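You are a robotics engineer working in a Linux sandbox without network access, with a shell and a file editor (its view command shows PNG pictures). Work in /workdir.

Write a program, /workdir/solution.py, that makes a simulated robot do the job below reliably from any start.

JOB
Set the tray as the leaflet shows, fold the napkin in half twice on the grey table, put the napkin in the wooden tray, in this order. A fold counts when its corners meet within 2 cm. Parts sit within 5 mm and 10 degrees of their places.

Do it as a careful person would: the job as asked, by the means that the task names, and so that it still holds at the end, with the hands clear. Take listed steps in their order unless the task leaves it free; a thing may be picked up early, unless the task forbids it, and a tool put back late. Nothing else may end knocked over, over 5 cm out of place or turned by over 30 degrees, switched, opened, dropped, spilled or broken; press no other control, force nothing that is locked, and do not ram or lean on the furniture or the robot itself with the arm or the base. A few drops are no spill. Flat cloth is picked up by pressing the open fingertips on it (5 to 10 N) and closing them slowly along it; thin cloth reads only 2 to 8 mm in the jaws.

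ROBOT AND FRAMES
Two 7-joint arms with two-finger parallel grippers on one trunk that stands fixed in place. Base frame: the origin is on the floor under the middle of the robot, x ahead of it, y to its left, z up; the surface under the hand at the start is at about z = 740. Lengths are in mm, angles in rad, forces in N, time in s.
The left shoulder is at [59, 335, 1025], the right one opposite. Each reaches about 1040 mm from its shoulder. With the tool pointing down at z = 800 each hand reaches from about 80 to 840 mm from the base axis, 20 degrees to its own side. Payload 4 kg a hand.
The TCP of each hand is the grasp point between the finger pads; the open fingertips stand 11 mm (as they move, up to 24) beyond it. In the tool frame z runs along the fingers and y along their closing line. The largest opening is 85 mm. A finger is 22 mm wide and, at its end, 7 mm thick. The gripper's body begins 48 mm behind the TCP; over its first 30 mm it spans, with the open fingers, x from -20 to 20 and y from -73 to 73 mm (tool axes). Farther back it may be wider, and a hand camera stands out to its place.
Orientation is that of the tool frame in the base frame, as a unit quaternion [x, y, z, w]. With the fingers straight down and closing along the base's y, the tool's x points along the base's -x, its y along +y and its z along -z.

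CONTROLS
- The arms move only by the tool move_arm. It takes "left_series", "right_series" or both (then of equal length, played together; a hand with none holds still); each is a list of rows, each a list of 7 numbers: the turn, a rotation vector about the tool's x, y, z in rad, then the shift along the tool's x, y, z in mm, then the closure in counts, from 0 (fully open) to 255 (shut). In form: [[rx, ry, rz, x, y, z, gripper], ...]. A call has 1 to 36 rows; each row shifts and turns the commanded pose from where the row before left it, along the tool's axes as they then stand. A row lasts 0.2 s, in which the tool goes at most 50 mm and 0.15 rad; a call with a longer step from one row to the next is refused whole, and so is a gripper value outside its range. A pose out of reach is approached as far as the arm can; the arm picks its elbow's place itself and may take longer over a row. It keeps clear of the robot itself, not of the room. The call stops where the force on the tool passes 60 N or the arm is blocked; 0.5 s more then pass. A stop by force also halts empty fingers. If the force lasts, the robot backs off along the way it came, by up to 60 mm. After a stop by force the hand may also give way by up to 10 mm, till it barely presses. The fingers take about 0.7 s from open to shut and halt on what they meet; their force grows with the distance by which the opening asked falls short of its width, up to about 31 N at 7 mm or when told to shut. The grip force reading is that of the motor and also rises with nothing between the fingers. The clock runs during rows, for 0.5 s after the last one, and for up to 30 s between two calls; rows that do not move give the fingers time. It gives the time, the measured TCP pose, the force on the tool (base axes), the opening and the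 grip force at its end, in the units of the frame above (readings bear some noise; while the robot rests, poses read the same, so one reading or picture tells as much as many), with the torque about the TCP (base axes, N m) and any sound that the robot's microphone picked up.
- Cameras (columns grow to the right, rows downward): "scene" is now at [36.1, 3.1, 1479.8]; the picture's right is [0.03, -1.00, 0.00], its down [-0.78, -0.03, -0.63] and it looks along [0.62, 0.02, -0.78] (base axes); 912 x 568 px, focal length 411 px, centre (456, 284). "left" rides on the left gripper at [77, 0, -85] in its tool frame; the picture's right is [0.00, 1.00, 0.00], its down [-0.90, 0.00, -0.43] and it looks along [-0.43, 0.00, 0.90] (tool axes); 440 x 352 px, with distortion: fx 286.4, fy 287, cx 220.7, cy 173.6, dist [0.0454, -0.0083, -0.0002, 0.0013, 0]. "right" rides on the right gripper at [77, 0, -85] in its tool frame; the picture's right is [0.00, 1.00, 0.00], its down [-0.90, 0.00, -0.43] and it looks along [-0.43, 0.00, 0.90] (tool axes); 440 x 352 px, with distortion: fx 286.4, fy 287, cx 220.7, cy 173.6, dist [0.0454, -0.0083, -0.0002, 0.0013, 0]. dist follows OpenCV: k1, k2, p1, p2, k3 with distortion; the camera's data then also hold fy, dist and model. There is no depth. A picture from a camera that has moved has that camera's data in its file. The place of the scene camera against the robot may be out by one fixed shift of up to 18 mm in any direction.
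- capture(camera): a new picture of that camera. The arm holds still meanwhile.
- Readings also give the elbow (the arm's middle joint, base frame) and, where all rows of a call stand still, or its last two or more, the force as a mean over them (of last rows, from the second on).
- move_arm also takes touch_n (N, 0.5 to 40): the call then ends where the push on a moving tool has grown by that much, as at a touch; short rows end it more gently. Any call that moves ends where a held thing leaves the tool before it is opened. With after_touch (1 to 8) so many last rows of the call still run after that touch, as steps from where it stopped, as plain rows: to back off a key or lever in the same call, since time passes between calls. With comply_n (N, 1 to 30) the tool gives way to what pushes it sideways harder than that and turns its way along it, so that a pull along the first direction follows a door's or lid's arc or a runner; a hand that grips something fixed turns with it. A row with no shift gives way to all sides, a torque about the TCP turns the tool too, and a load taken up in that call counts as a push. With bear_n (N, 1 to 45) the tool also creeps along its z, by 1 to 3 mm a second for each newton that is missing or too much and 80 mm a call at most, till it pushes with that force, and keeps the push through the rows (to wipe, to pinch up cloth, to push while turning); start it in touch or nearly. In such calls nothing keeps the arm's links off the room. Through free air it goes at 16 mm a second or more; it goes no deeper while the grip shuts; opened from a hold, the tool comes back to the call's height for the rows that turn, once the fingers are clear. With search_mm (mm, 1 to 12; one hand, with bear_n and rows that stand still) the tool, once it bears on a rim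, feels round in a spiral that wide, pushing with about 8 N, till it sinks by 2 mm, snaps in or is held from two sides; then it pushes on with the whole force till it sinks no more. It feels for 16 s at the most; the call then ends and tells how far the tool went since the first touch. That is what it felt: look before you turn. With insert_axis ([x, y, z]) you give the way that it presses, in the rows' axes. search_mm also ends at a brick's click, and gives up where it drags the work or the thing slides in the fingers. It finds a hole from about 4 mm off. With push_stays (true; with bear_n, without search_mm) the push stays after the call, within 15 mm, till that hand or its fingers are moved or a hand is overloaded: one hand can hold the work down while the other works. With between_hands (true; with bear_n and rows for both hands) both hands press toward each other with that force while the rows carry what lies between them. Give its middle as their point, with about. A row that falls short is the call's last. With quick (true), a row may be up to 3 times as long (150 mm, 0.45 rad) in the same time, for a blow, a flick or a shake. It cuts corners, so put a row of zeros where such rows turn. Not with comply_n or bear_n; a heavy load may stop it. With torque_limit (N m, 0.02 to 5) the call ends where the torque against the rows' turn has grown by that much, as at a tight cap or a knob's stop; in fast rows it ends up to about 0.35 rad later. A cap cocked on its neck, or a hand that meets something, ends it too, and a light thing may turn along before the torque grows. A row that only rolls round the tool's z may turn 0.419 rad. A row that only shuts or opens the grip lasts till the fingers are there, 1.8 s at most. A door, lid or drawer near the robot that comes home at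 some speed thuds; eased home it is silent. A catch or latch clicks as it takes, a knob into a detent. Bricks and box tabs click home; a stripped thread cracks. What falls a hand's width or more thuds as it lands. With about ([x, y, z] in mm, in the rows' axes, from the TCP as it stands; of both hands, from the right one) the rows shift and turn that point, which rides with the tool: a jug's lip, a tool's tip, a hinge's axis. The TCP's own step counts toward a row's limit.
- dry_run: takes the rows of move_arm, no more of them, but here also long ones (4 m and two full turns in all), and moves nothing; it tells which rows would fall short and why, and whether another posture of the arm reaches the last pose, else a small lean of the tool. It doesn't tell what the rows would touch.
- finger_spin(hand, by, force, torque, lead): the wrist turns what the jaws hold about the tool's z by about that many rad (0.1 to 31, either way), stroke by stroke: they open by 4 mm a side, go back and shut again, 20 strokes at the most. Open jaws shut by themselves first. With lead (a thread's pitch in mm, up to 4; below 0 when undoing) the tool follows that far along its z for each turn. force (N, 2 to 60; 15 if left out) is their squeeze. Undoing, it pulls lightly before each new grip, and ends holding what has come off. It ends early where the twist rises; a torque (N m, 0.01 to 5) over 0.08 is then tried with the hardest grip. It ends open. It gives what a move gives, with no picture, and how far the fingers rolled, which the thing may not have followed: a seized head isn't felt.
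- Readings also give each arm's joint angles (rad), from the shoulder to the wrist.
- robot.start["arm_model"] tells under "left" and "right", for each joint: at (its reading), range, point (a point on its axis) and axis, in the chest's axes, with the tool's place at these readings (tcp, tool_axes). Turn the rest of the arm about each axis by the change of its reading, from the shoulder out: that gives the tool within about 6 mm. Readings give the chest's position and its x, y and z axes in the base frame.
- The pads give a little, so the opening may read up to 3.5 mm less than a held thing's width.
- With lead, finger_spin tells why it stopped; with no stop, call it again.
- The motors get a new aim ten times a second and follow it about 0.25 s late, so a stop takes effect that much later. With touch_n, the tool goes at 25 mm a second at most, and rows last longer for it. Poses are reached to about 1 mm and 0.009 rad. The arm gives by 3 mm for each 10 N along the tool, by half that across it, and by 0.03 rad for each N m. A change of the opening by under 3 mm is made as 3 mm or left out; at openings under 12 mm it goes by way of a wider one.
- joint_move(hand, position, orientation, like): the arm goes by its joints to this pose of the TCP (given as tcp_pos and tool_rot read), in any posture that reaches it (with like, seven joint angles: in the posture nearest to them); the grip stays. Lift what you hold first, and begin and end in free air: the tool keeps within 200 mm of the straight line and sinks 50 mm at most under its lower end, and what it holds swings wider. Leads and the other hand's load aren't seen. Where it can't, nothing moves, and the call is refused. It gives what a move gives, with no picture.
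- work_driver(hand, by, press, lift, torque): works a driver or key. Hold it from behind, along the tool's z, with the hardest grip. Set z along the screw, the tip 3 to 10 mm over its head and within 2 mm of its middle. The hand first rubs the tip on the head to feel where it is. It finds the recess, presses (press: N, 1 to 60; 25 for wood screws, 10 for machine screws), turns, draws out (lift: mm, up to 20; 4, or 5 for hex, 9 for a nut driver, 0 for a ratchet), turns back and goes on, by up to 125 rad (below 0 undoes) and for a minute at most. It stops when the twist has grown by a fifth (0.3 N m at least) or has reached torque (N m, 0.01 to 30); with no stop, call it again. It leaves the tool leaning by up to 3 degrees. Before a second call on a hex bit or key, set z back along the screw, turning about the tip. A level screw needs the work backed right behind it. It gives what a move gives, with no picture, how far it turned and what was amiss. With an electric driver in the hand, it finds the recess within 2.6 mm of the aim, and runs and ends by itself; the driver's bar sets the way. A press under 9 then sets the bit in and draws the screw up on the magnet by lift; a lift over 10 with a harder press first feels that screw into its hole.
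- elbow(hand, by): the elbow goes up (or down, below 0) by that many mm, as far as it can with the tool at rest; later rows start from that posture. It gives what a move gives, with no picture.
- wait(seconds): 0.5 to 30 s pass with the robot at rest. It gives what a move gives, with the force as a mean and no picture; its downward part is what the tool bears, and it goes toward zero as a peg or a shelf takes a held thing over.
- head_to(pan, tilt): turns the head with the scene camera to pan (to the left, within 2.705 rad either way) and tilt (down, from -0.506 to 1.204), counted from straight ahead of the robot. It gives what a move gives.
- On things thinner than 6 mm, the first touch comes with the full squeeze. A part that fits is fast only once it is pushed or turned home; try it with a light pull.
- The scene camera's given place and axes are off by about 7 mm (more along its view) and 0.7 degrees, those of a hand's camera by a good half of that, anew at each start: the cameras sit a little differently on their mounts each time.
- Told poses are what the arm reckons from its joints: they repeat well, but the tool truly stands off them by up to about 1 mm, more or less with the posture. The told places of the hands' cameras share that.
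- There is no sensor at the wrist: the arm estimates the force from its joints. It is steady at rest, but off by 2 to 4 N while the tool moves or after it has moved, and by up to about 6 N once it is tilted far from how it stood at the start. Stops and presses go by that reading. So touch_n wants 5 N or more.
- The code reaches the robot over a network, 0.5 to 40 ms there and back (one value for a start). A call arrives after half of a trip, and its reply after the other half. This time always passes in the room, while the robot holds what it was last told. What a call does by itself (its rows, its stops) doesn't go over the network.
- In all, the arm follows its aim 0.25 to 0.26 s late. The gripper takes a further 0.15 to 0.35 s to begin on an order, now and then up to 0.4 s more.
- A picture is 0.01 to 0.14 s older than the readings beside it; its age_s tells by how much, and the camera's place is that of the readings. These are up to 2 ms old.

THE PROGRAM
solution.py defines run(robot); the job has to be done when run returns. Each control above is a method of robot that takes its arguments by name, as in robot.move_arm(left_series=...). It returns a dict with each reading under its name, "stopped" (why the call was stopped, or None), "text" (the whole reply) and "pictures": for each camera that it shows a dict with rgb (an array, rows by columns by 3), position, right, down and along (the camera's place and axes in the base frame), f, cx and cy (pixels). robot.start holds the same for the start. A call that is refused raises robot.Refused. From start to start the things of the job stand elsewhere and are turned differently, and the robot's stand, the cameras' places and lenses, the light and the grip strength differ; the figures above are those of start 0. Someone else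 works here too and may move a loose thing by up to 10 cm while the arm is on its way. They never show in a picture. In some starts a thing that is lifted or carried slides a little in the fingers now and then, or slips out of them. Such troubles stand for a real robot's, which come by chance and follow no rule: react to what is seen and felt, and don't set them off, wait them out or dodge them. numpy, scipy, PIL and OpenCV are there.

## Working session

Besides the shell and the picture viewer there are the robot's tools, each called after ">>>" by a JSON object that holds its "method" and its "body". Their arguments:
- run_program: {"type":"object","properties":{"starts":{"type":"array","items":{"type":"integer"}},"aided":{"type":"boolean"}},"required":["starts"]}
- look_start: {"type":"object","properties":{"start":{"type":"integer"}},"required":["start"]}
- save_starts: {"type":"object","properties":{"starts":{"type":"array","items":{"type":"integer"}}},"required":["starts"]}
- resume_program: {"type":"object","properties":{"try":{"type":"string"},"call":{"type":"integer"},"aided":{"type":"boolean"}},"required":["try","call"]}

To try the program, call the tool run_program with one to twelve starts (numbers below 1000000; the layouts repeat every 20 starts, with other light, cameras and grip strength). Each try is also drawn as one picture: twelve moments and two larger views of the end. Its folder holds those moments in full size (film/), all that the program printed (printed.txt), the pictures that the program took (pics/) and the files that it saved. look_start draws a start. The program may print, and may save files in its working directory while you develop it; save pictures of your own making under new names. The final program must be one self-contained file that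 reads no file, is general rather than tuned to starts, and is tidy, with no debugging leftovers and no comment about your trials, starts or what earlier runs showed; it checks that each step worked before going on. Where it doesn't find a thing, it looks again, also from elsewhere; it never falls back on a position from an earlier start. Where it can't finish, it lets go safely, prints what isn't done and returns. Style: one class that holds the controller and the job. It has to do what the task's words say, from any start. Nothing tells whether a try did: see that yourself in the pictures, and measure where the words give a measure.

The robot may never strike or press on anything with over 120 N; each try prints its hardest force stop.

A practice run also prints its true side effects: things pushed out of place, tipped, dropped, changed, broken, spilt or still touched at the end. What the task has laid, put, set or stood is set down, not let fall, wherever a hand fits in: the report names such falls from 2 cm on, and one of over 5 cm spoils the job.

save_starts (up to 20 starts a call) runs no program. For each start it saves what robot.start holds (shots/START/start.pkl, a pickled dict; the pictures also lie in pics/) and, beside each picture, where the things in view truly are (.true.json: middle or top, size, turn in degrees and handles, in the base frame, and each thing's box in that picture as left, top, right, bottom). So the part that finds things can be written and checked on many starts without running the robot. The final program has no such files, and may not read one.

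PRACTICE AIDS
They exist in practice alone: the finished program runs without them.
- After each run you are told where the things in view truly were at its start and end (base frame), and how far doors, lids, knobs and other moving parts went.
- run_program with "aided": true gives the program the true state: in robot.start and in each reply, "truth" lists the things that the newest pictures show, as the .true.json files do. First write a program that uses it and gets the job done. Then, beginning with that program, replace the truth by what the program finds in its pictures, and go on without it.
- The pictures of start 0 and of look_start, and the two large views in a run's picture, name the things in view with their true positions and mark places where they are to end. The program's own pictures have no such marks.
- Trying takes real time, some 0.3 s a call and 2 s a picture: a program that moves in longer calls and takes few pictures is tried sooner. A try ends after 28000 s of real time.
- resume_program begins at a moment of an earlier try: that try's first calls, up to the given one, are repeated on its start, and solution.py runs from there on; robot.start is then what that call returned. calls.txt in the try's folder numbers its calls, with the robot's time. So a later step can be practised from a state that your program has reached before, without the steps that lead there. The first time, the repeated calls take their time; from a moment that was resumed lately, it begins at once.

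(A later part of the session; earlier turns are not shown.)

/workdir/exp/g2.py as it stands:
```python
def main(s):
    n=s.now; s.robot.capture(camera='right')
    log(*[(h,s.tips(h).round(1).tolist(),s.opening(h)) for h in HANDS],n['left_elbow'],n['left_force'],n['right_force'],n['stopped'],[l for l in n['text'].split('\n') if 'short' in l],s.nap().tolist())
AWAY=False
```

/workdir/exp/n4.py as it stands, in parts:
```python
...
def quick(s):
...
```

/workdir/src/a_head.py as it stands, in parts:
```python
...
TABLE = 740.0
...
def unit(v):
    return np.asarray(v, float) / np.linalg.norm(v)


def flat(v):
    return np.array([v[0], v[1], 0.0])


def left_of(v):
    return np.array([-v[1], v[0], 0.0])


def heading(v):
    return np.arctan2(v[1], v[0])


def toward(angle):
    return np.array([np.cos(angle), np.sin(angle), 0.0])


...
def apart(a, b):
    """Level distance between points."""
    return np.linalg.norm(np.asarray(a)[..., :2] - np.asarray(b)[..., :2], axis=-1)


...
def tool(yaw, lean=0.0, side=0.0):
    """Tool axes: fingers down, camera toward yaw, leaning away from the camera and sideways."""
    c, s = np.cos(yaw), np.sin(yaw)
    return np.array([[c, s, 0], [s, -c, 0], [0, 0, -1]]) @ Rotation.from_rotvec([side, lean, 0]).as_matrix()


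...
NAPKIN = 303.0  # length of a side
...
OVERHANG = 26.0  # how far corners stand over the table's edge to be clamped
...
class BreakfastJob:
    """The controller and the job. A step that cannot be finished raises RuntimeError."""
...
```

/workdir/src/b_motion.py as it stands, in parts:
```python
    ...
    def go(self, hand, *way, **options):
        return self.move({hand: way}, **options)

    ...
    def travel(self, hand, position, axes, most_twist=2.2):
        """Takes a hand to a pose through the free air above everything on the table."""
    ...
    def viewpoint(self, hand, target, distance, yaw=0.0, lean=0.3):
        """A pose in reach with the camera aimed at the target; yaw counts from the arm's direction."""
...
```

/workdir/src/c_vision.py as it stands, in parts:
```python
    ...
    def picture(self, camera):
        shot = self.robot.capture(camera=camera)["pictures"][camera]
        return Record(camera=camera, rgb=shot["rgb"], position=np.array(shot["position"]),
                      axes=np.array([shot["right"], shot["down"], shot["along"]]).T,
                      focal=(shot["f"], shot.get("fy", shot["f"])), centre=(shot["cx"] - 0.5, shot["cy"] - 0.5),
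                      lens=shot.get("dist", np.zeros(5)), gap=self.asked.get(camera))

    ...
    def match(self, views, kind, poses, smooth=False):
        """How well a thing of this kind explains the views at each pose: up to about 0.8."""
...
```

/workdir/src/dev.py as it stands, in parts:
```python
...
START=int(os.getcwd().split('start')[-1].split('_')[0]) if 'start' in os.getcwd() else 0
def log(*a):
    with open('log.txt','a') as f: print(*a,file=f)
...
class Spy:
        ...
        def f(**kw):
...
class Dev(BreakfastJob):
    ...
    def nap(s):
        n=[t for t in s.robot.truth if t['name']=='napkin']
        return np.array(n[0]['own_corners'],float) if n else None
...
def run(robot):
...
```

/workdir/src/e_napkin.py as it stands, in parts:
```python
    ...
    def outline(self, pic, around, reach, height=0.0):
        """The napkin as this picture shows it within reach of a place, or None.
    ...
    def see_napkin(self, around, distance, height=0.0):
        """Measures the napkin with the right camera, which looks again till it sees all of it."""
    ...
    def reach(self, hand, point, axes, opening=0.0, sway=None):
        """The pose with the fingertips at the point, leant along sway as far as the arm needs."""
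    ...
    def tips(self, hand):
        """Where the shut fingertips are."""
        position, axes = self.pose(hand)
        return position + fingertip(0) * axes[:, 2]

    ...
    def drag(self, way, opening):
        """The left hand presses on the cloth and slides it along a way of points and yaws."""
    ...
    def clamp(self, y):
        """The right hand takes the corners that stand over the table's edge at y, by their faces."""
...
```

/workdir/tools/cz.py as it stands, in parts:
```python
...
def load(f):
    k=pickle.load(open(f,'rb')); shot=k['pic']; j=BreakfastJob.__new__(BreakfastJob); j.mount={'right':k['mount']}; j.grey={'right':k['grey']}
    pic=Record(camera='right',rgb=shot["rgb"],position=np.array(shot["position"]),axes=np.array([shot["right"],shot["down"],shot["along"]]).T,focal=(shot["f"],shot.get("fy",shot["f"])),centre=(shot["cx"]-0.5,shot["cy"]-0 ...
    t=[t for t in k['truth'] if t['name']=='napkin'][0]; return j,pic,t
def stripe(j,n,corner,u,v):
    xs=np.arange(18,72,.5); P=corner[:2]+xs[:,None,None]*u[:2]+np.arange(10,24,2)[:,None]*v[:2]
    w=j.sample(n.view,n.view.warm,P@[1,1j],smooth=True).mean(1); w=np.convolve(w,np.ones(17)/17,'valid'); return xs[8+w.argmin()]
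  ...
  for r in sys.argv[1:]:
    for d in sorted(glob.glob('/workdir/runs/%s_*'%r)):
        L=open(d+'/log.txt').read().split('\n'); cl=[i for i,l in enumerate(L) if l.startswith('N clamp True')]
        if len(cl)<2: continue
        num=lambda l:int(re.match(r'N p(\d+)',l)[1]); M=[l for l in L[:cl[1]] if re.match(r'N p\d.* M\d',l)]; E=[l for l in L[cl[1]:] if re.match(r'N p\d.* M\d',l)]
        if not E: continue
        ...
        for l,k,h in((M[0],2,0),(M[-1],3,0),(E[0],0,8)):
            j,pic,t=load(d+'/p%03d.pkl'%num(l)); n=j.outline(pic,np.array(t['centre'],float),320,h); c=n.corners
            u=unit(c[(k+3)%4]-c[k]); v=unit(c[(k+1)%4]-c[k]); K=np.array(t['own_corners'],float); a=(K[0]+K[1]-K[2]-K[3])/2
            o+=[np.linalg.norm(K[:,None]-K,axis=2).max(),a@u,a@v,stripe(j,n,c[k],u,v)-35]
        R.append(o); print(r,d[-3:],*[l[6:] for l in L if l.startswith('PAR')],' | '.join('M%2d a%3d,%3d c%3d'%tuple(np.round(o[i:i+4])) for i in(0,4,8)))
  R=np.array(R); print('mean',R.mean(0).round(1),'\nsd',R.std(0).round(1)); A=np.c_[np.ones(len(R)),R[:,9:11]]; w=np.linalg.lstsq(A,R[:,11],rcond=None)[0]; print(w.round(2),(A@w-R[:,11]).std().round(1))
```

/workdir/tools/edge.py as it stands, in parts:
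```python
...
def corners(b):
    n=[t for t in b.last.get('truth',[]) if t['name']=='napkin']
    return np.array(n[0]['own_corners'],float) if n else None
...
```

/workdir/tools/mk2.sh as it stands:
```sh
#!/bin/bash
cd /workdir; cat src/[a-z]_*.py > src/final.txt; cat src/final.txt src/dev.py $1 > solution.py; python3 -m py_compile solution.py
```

View /workdir/view/a.png

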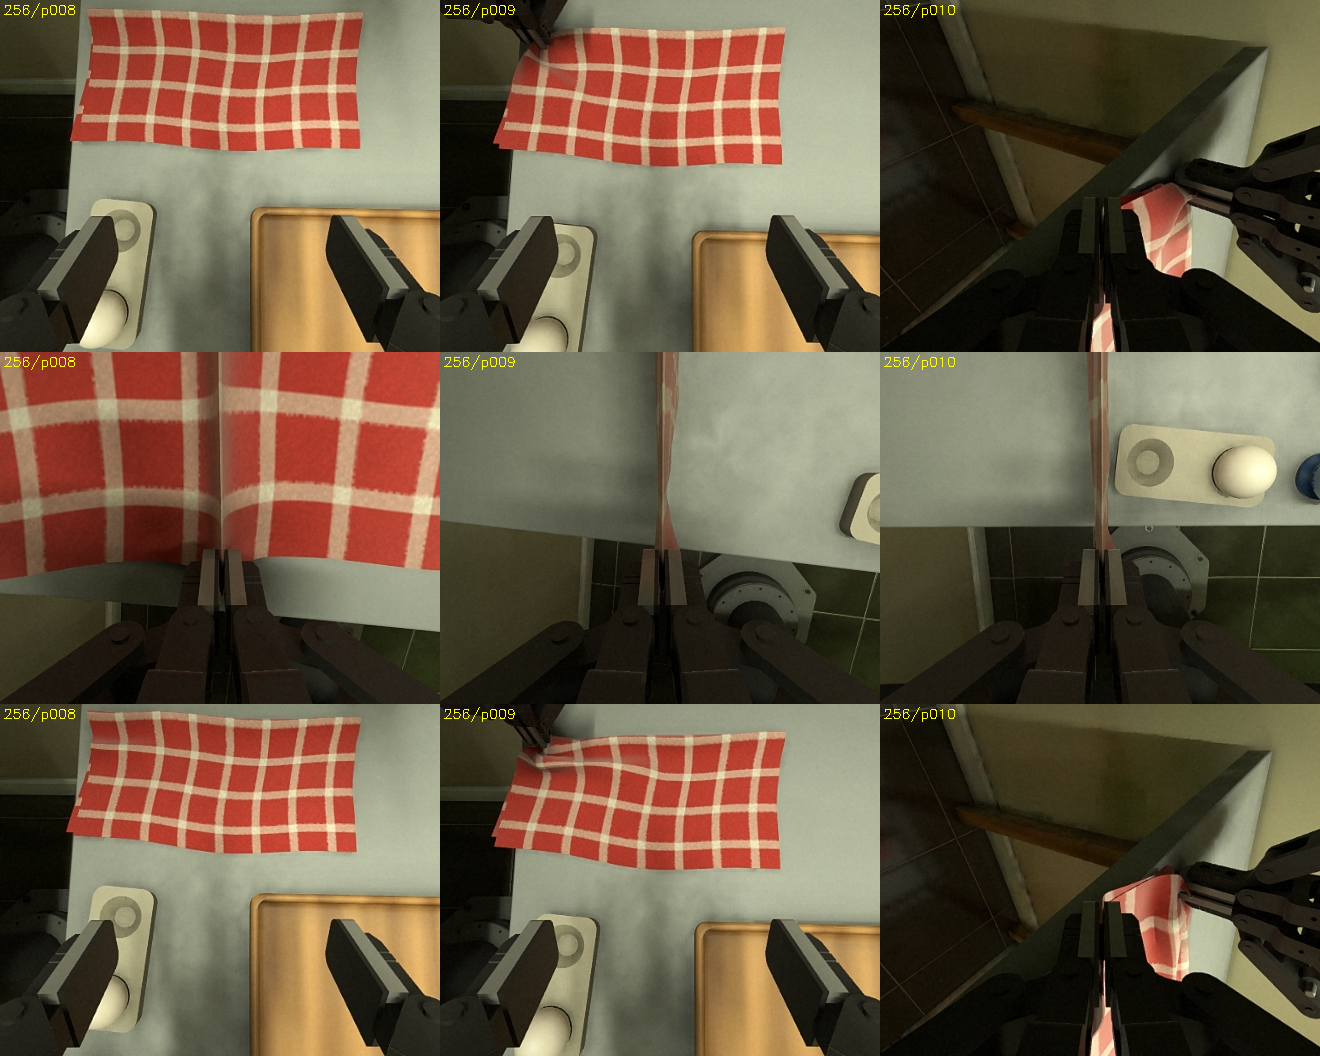

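```bash
cd /workdir && for r in 050 052 053 054 055 056 057; do python3 tools/cz.py $r 2>/dev/null | grep -E "^0|mean|^sd" | cut -c1-110; done; ls exp; ls bak
```

```text
050 220 M16 a  9,  3 c  4 | M 7 a  1,  2 c  6 | M 6 a  0,  0 c 16
050 221 M18 a 11,  0 c  7 | M 8 a  0, -3 c 12 | M 8 a  1, -6 c 22
050 222 M18 a  9, -4 c  0 | M15 a -8, -7 c  2 | M12 a  1, -9 c 22
050 223 M21 a 11, -4 c  8 | M11 a -1, -7 c 14 | M12 a -2,-11 c 21
050 224 M15 a  4, -3 c -2 | M14 a  4, -2 c  0 | M24 a-14, -8 c 10
050 225 M13 a  5, -1 c -3 | M 8 a -3, -2 c -2 | M17 a-14, -3 c  4
050 226 M10 a -4,  4 c -2 | M11 a -6,  6 c -2 | M11 a -6,  3 c  6
050 227 M14 a  6, -2 c  9 | M 9 a -1, -3 c 12 | M 9 a -1, -6 c -4
050 228 M 9 a  4,  4 c -2 | M13 a-10,  4 c -1 | M14 a-11, -2 c  8
050 229 M11 a  2,  2 c -2 | M19 a-16, -1 c -2 | M18 a-17, -4 c  2
050 230 M13 a  4,  5 c -4 | M14 a-10,  4 c -2 | M13 a-10,  1 c  5
050 231 M13 a  7,  2 c  0 | M12 a -9, -1 c  2 | M11 a -8, -3 c 10
mean [14.2  5.7  0.4  1.1 11.9 -4.8 -1.   3.3 13.1 -6.6 -4.1 10.1] 
sd [3.3 4.  3.2 4.4 3.3 5.5 3.9 5.9 4.7 6.1 3.9 8.1]
052 220 -0.6 (1.57, 1.5, 1.35) M11 a  3,  7 c -2 | M 9 a  0,  6 c  0 | M 8 a -2,  1 c 14
052 221 -0.6 (1.9, 1.7, 1.45) M15 a  7, -1 c  0 | M13 a -7, -4 c  4 | M14 a -9,-10 c 14
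052 222 -0.9 (1.7, 1.5, 1.35) M14 a  6,  4 c -4 | M 9 a -2,  3 c -4 | M18 a-15, -3 c  2
052 223 -0.6 (1.57, 1.5, 1.35) M21 a 14, -5 c 10 | M13 a  0, -8 c 16 | M18 a -2,-14 c 22
052 224 -0.6 (1.57, 1.5, 1.35) M 9 a  3, -1 c  4 | M 7 a  0,  0 c  9 | M12 a -3, -7 c 18
052 227 -0.6 (1.9, 1.7, 1.45) M10 a  2,  6 c -2 | M15 a-10,  4 c -2 | M17 a-15,  0 c  0
052 228 -0.6 (1.9, 1.7, 1.45) M 8 a -3, -1 c  0 | M 9 a -6,  0 c  4 | M11 a -7, -6 c 13
052 230 -0.9 (1.7, 1.5, 1.35) M 9 a  2,  2 c -4 | M18 a-16, -2 c -4 | M25 a-20, -5 c -1
052 231 -0.9 (1.7, 1.5, 1.35) M16 a  8, -3 c  3 | M15 a -9, -7 c  7 | M19 a-11,-13 c 13
mean [12.5  4.5  0.9  0.8 12.  -5.6 -1.   3.3 15.9 -9.2 -6.2 10.3] 
sd [4.2 4.4 3.8 4.4 3.5 5.2 4.5 6.2 4.9 6.1 4.9 7.6]
053 221 M19 a  9, -6 c  4 | M11 a -4, -6 c  6 | M13 a -2,-12 c 22
053 222 M12 a  5,  3 c -3 | M16 a-10,  2 c -4 | M16 a-12,  0 c  0
053 223 M15 a  6, -5 c  3 | M12 a -8, -7 c  8 | M16 a -9,-10 c 14
053 224 M17 a  7, -6 c  6 | M12 a -4, -7 c 10 | M14 a -4,-11 c 20
053 225 M15 a  9, -1 c  6 | M 8 a -2, -4 c 11 | M 7 a -1, -5 c 16
053 227 M17 a 10,  0 c  6 | M 8 a  0, -2 c 10 | M 7 a -2, -5 c 15
053 229 M19 a 11,  2 c  1 | M 9 a -2, -1 c  4 | M 6 a -2, -3 c 15
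053 230 M11 a  3,  4 c -4 | M16 a-11,  4 c -2 | M13 a-10,  2 c  6
mean [15.6  7.6 -1.   2.4 11.3 -5.1 -2.7  5.4 11.4 -5.3 -5.6 13.6] 
sd [2.6 2.5 3.7 3.8 3.  3.8 4.  5.2 3.8 4.2 4.8 6.8]
054 220 25 0 30 M14 a  9,  6 c  4 | M 8 a  4,  3 c  8 | M 5 a  3,  2 c 16
054 221 19 -0.6 30 M12 a  3,  0 c -4 | M 9 a  0, -1 c -3 | M21 a-17, -5 c  0
054 222 25 0 0 M16 a  7,  6 c -2 | M 8 a  0,  5 c -2 | M11 a-10,  2 c  5
054 223 19 0 30 M 9 a  2, -3 c  9 | M 8 a -2, -4 c 13 | M 8 a -1, -6 c 20
054 224 25 -0.6 30 M 9 a  4,  5 c  5 | M 8 a  3,  5 c  8 | M 5 a  1,  1 c 13
054 226 25 0 30 M13 a  5, -1 c  0 | M 6 a -3, -1 c  0 | M 5 a -2, -3 c  9
054 227 19 -0.6 30 M10 a  2,  0 c  4 | M 9 a -2,  0 c  6 | M 9 a -4, -5 c 11
054 228 25 0 0 M16 a 10,  0 c 10 | M 9 a  2, -2 c 14 | M 8 a  2, -4 c 23
054 229 19 0 30 M10 a  3, -6 c 14 | M 9 a  0, -6 c 18 | M11 a -2,-10 c 22
054 230 25 -0.6 30 M10 a  1,  7 c -2 | M13 a -3,  7 c -2 | M10 a -6,  4 c  0
054 231 19 0 0 M13 a  3, -1 c -4 | M12 a  4, -1 c -2 | M20 a-14, -7 c  6
mean [12.1  4.4  1.2  3.1  9.1  0.3  0.5  5.3 10.3 -4.4 -2.8 11.4] 
sd [2.4 2.8 4.  5.9 1.9 2.5 3.9 7.1 5.2 6.1 4.1 7.7]
055 220 15 -0.6 30 M13 a  5,  7 c -3 | M10 a  0,  7 c -2 | M16 a-13,  2 c  1
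055 222 15 0 0 M10 a  4,  6 c -4 | M10 a  0,  6 c -1 | M 5 a -1,  2 c 12
055 223 21 -0.6 30 M10 a  4, -1 c 10 | M 7 a  0, -2 c 12 | M 9 a -2, -6 c 16
055 224 15 -0.6 30 M 9 a  4, -1 c  6 | M 8 a  2, -1 c  8 | M 7 a -3, -5 c 14
055 226 15 -0.6 30 M11 a -6, -5 c  4 | M12 a -7, -4 c  8 | M16 a-10, -8 c 10
055 227 21 -0.6 30 M11 a  5,  1 c  8 | M 6 a  0,  0 c 12 | M 6 a -2, -3 c 16
055 228 15 0 0 M23 a 15,  3 c  0 | M 8 a -4, -1 c  3 | M12 a -8, -5 c 10
055 229 21 -0.6 30 M 8 a  0, -4 c  4 | M17 a-13, -6 c  6 | M20 a-15, -9 c  8
055 230 15 -0.6 30 M17 a 10,  6 c -2 | M13 a -9,  4 c -3 | M13 a-11,  0 c -1
055 231 21 0 0 M15 a-11,  4 c -4 | M19 a-14,  4 c -2 | M16 a-15,  2 c -3
mean [12.9  3.1  1.5  1.8 11.1 -4.4  0.7  4.  12.1 -8.  -3.   8.1] 
sd [4.3 6.9 4.1 4.9 4.1 5.7 4.1 5.7 4.8 5.3 3.9 6.5]
056 220 -8 6 3 M23 a 13,  9 c -2 | M14 a -9,  6 c -4 | M11 a -8,  4 c  2
056 221 -15 -5 -2 M18 a 11,  5 c  0 | M 9 a -4,  3 c  2 | M 8 a -7,  0 c  6
056 222 -8 0 -2 M16 a  9,  0 c  8 | M 7 a  0, -1 c 11 | M 8 a -2, -4 c 16
056 223 -8 6 3 M19 a  9,  4 c -2 | M10 a -2,  1 c  2 | M 8 a -3, -2 c  8
056 224 -15 -5 -2 M11 a  5, -2 c 13 | M11 a  5, -1 c 16 | M11 a  3, -7 c 21
056 225 -8 0 -2 M13 a  6,  1 c  2 | M 8 a -3,  0 c  6 | M 9 a -5, -3 c  6
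056 226 -8 6 3 M21 a 13,  6 c -2 | M10 a -5,  2 c  2 | M10 a -9,  1 c  1
056 227 -15 -5 -2 M17 a 12,  0 c 14 | M14 a 10, -1 c 18 | M13 a  8, -4 c 22
056 228 -8 0 -2 M12 a  6,  4 c -2 | M11 a -7,  3 c  0 | M 9 a -6,  1 c  2
056 229 -8 6 3 M11 a  3,  4 c -2 | M14 a -9,  4 c -1 | M10 a -8,  2 c -1
056 230 -15 -5 -2 M18 a 13,  5 c  2 | M 8 a -1,  3 c  6 | M 5 a -2,  0 c  9
056 231 -8 0 -2 M 7 a -2,  0 c  0 | M12 a -6,  1 c  2 | M12 a -7, -4 c  5
mean [15.6  8.1  3.   2.4 10.6 -2.6  1.5  4.9  9.6 -3.9 -1.4  8. ] 
sd [4.6 4.5 3.2 5.8 2.5 5.3 2.3 6.2 2.  4.8 3.1 7.2]
057 220 18 5 1 M14 a -5, 10 c -4 | M15 a -7,  9 c -4 | M12 a -9,  8 c -1
057 221 11 5 1 M12 a -5,  3 c -2 | M20 a-13,  2 c -4 | M22 a-17, -1 c -3
057 222 18 5 1 M15 a  5,  5 c -3 | M12 a -3,  5 c -3 | M17 a-15,  0 c  0
057 223 11 5 1 M 7 a  2,  1 c  8 | M 5 a  1,  2 c 10 | M 4 a  0, -1 c 14
057 224 18 5 1 M14 a  5,  6 c -4 | M 9 a  4,  5 c -2 | M16 a-12,  1 c -1
057 225 11 5 1 M20 a 12,  7 c  0 | M10 a -4,  4 c  4 | M 9 a -7,  0 c  3
057 226 18 5 1 M11 a -1,  8 c -2 | M11 a -3,  7 c -2 | M 9 a -5,  6 c  0
057 227 11 5 1 M 7 a -2,  3 c  3 | M 8 a -2,  3 c  5 | M 6 a -4,  0 c  8
057 228 18 5 1 M 8 a  2,  5 c  8 | M 9 a  2,  5 c  9 | M 4 a  0,  1 c 12
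057 229 11 5 1 M14 a -7,  8 c -3 | M19 a-10,  9 c -2 | M18 a-13,  7 c -4
057 230 18 5 1 M14 a  2, 10 c -2 | M15 a  1, 10 c  0 | M 8 a  0,  8 c  2
057 231 11 5 1 M 6 a  0, -1 c  6 | M 8 a -3,  0 c  8 | M 8 a -4, -4 c 11
mean [11.9  0.7  5.4  0.4 11.7 -3.1  5.1  1.5 11.2 -7.1  1.9  3.4] 
sd [4.  5.1 3.4 4.3 4.3 4.7 3.1 5.2 5.6 5.9 3.8 5.9]
cal2.py
d1.py
e1.py
e10.py
e11.py
e12.py
e13.py
e14.py
e15.py
e2.py
e3.py
e4.py
e5.py
e6.py
e7.py
e8.py
e9.py
f1.py
g1.py
g2.py
g3.py
g4.py
j.py
kin.py
kin2.py
n1.py
n2.py
n3.py
n4.py
nb.py
nb_old.py
nm.py
o1.py
o2.py
o3.py
o4.py
o5.py
pt.py
res.py
s413.py
t1.py
v.py
src_048
src_053
src_058
src_063
src_064
```

```bash
cd /workdir && cp -r src bak/src_075 && cat > exp/b1.py <<'EOF'
import inspect,textwrap
def patch(name,*pairs):
    src=textwrap.dedent(inspect.getsource(getattr(BreakfastJob,name))) if 0 else SRC[name]
    for a,b in pairs:
        assert a in src,a; src=src.replace(a,b)
    g={}; exec(src,globals(),g); setattr(BreakfastJob,name,g[name])
def peek(s,t):
    if not PEEK: return
    c=s.tips('right'); back=s.pose('left'); s.go('left',(back[0]+Z*60,))
    s.travel('left',*s.viewpoint('left',flat(c)+np.array([-70,70,TABLE]),330,-0.9,0.3)); pic=s.picture('left'); K=s.nap(); n=s.outline(pic,flat(c)+np.array([-60,50,TABLE]),200)
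    if n is not None and K is not None: B=K[2:].mean(0); log('K',t,'p%d'%(s.robot.k-1),'Lr %d Ll %d yaw %.2f'%(apart(n.corners[0],B),n.lengths[1],heading(n.corners[1]-n.corners[0])-np.pi/2),'B-clamp',(B-c)[:2].round(),'A-B',(K[:2].mean(0)-B).round())
    s.travel('left',flat(back[0])+Z*(TABLE+150),back[1])
def back_stroke(s):
    held=flat(s.tips('right'))+TABLE*Z
    def pose(x,h): return s.reach('left',held+x*X+PAR['y']*Y+(PAR['h']+h)*Z,tool(np.pi/2),sway=X)
    s.go('left',(flat(s.pose('left')[0])+(TABLE+85)*Z,))
    r=s.go('left',pose(-35,55),pose(-40,25),step=20); r=r or s.go('left',pose(-48,0),pose(-155,0),step=8)
    log('K stroke',r,s.now['left_force'],s.now['right_force'])
def smooth_tuck(s):
    BreakfastJob.smooth_tuck(s); peek(s,'tuck'); back_stroke(s); peek(s,'back')
Dev.smooth_tuck=smooth_tuck
def stow(s):
    s.slide_once=1; square=s.napkin; goal = np.array([s.front - OVERHANG - 6 + NAPKIN / 4, max(s.lane + 100, 220), TABLE]); turn=-np.pi/2
    start = square.corners[3] + (NAPKIN / 4 + 3) * np.sqrt(2) * toward(square.yaw + 3 * np.pi / 4)
    yaws = np.linspace(0, turn - square.yaw, 6) - turn / 2
    s.drag([(point + 12 * left_of(toward(yaw)), yaw) for point, yaw in zip(np.linspace(start, goal, 6), yaws)], 80); s.see_napkin(goal,280)
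def main(s):
    log('PAR',*PAR.values()); quick(s); s.stow_napkin=lambda:stow(s); s.run()
AWAY=False
EOF
cat > tools/mksrc.py <<'EOF'
import ast,textwrap,sys
t=open('/workdir/src/final.txt').read(); L=t.split('\n'); C=[n for n in ast.parse(t).body if isinstance(n,ast.ClassDef)][0]
print('SRC=%r'%{f.name:textwrap.dedent('\n'.join(L[f.lineno-1:f.end_lineno])) for f in C.body if isinstance(f,ast.FunctionDef) and f.name in('fold_second','fold_first','smooth_tuck','unclamp')})
EOF
python3 tools/mksrc.py > exp/src.py
cat > exp/p.py <<'EOF'
PEEK=True
ORDER=[230,250,270,265,253,260,229,262,254,224,231,226]
PAR=dict(x=(-24,-10)[ORDER.index(START)%2],y=45,h=8)
patch('fold_second',("corner + (-24, depth, 17), np.pi, slant - 2)","corner + (PAR['x'], depth, 17), np.pi, slant - 2 - (PAR['x']+24))"))
EOF
cat > tools/cy.py <<'EOF'
__name__='x'; exec(open('/workdir/tools/cz.py').read())
R={}
for r in sys.argv[1:]:
    for d in sorted(glob.glob('/workdir/runs/%s_*'%r)):
        L=open(d+'/log.txt').read().split('\n'); M=[l for l in L if re.match(r'N p\d.* M\d',l)]; num=lambda l:int(re.match(r'N p(\d+)',l)[1]); P=' '.join(l[4:] for l in L if l.startswith('PAR'))
        if len(M)<2: print(d,'incomplete',L[-3:]); continue
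        o=[]
        for l,k in((M[0],2),(M[1],3)):
            j,pic,t=load(d+'/p%03d.pkl'%num(l)); n=j.outline(pic,np.array(t['centre'],float),320,0); c=n.corners
            u=unit(c[(k+3)%4]-c[k]); v=unit(c[(k+1)%4]-c[k]); K=np.array(t['own_corners'],float); a=(K[0]+K[1]-K[2]-K[3])/2
            o+=[np.linalg.norm(K[:,None]-K,axis=2).max(),a@u,a@v,stripe(j,n,c[k],u,v)-35]
            if k==2: yaw=n.yaw
        R.setdefault(P,[]).append((d[14:17]+d[-4:],yaw,o,[re.sub(r'p\d+ |B-clamp.*','',l[2:]) for l in L if re.match('K (tuck|back|let)',l)]))
for P,rs in R.items():
    print('PAR',P)
    for n,yaw,o,K in rs: print(' ',n,'%.2f'%yaw,' | '.join('M%2d a%3d,%3d c%3d'%tuple(np.round(o[i:i+4])) for i in(0,4)),*K)
    A=np.array([r[2] for r in rs]); print('  mean',A.mean(0).round(1),'sd',A.std(0).round(1))
EOF
tools/mk2.sh "exp/n4.py exp/src.py exp/b1.py exp/p.py"
```

```text
(no output)
```

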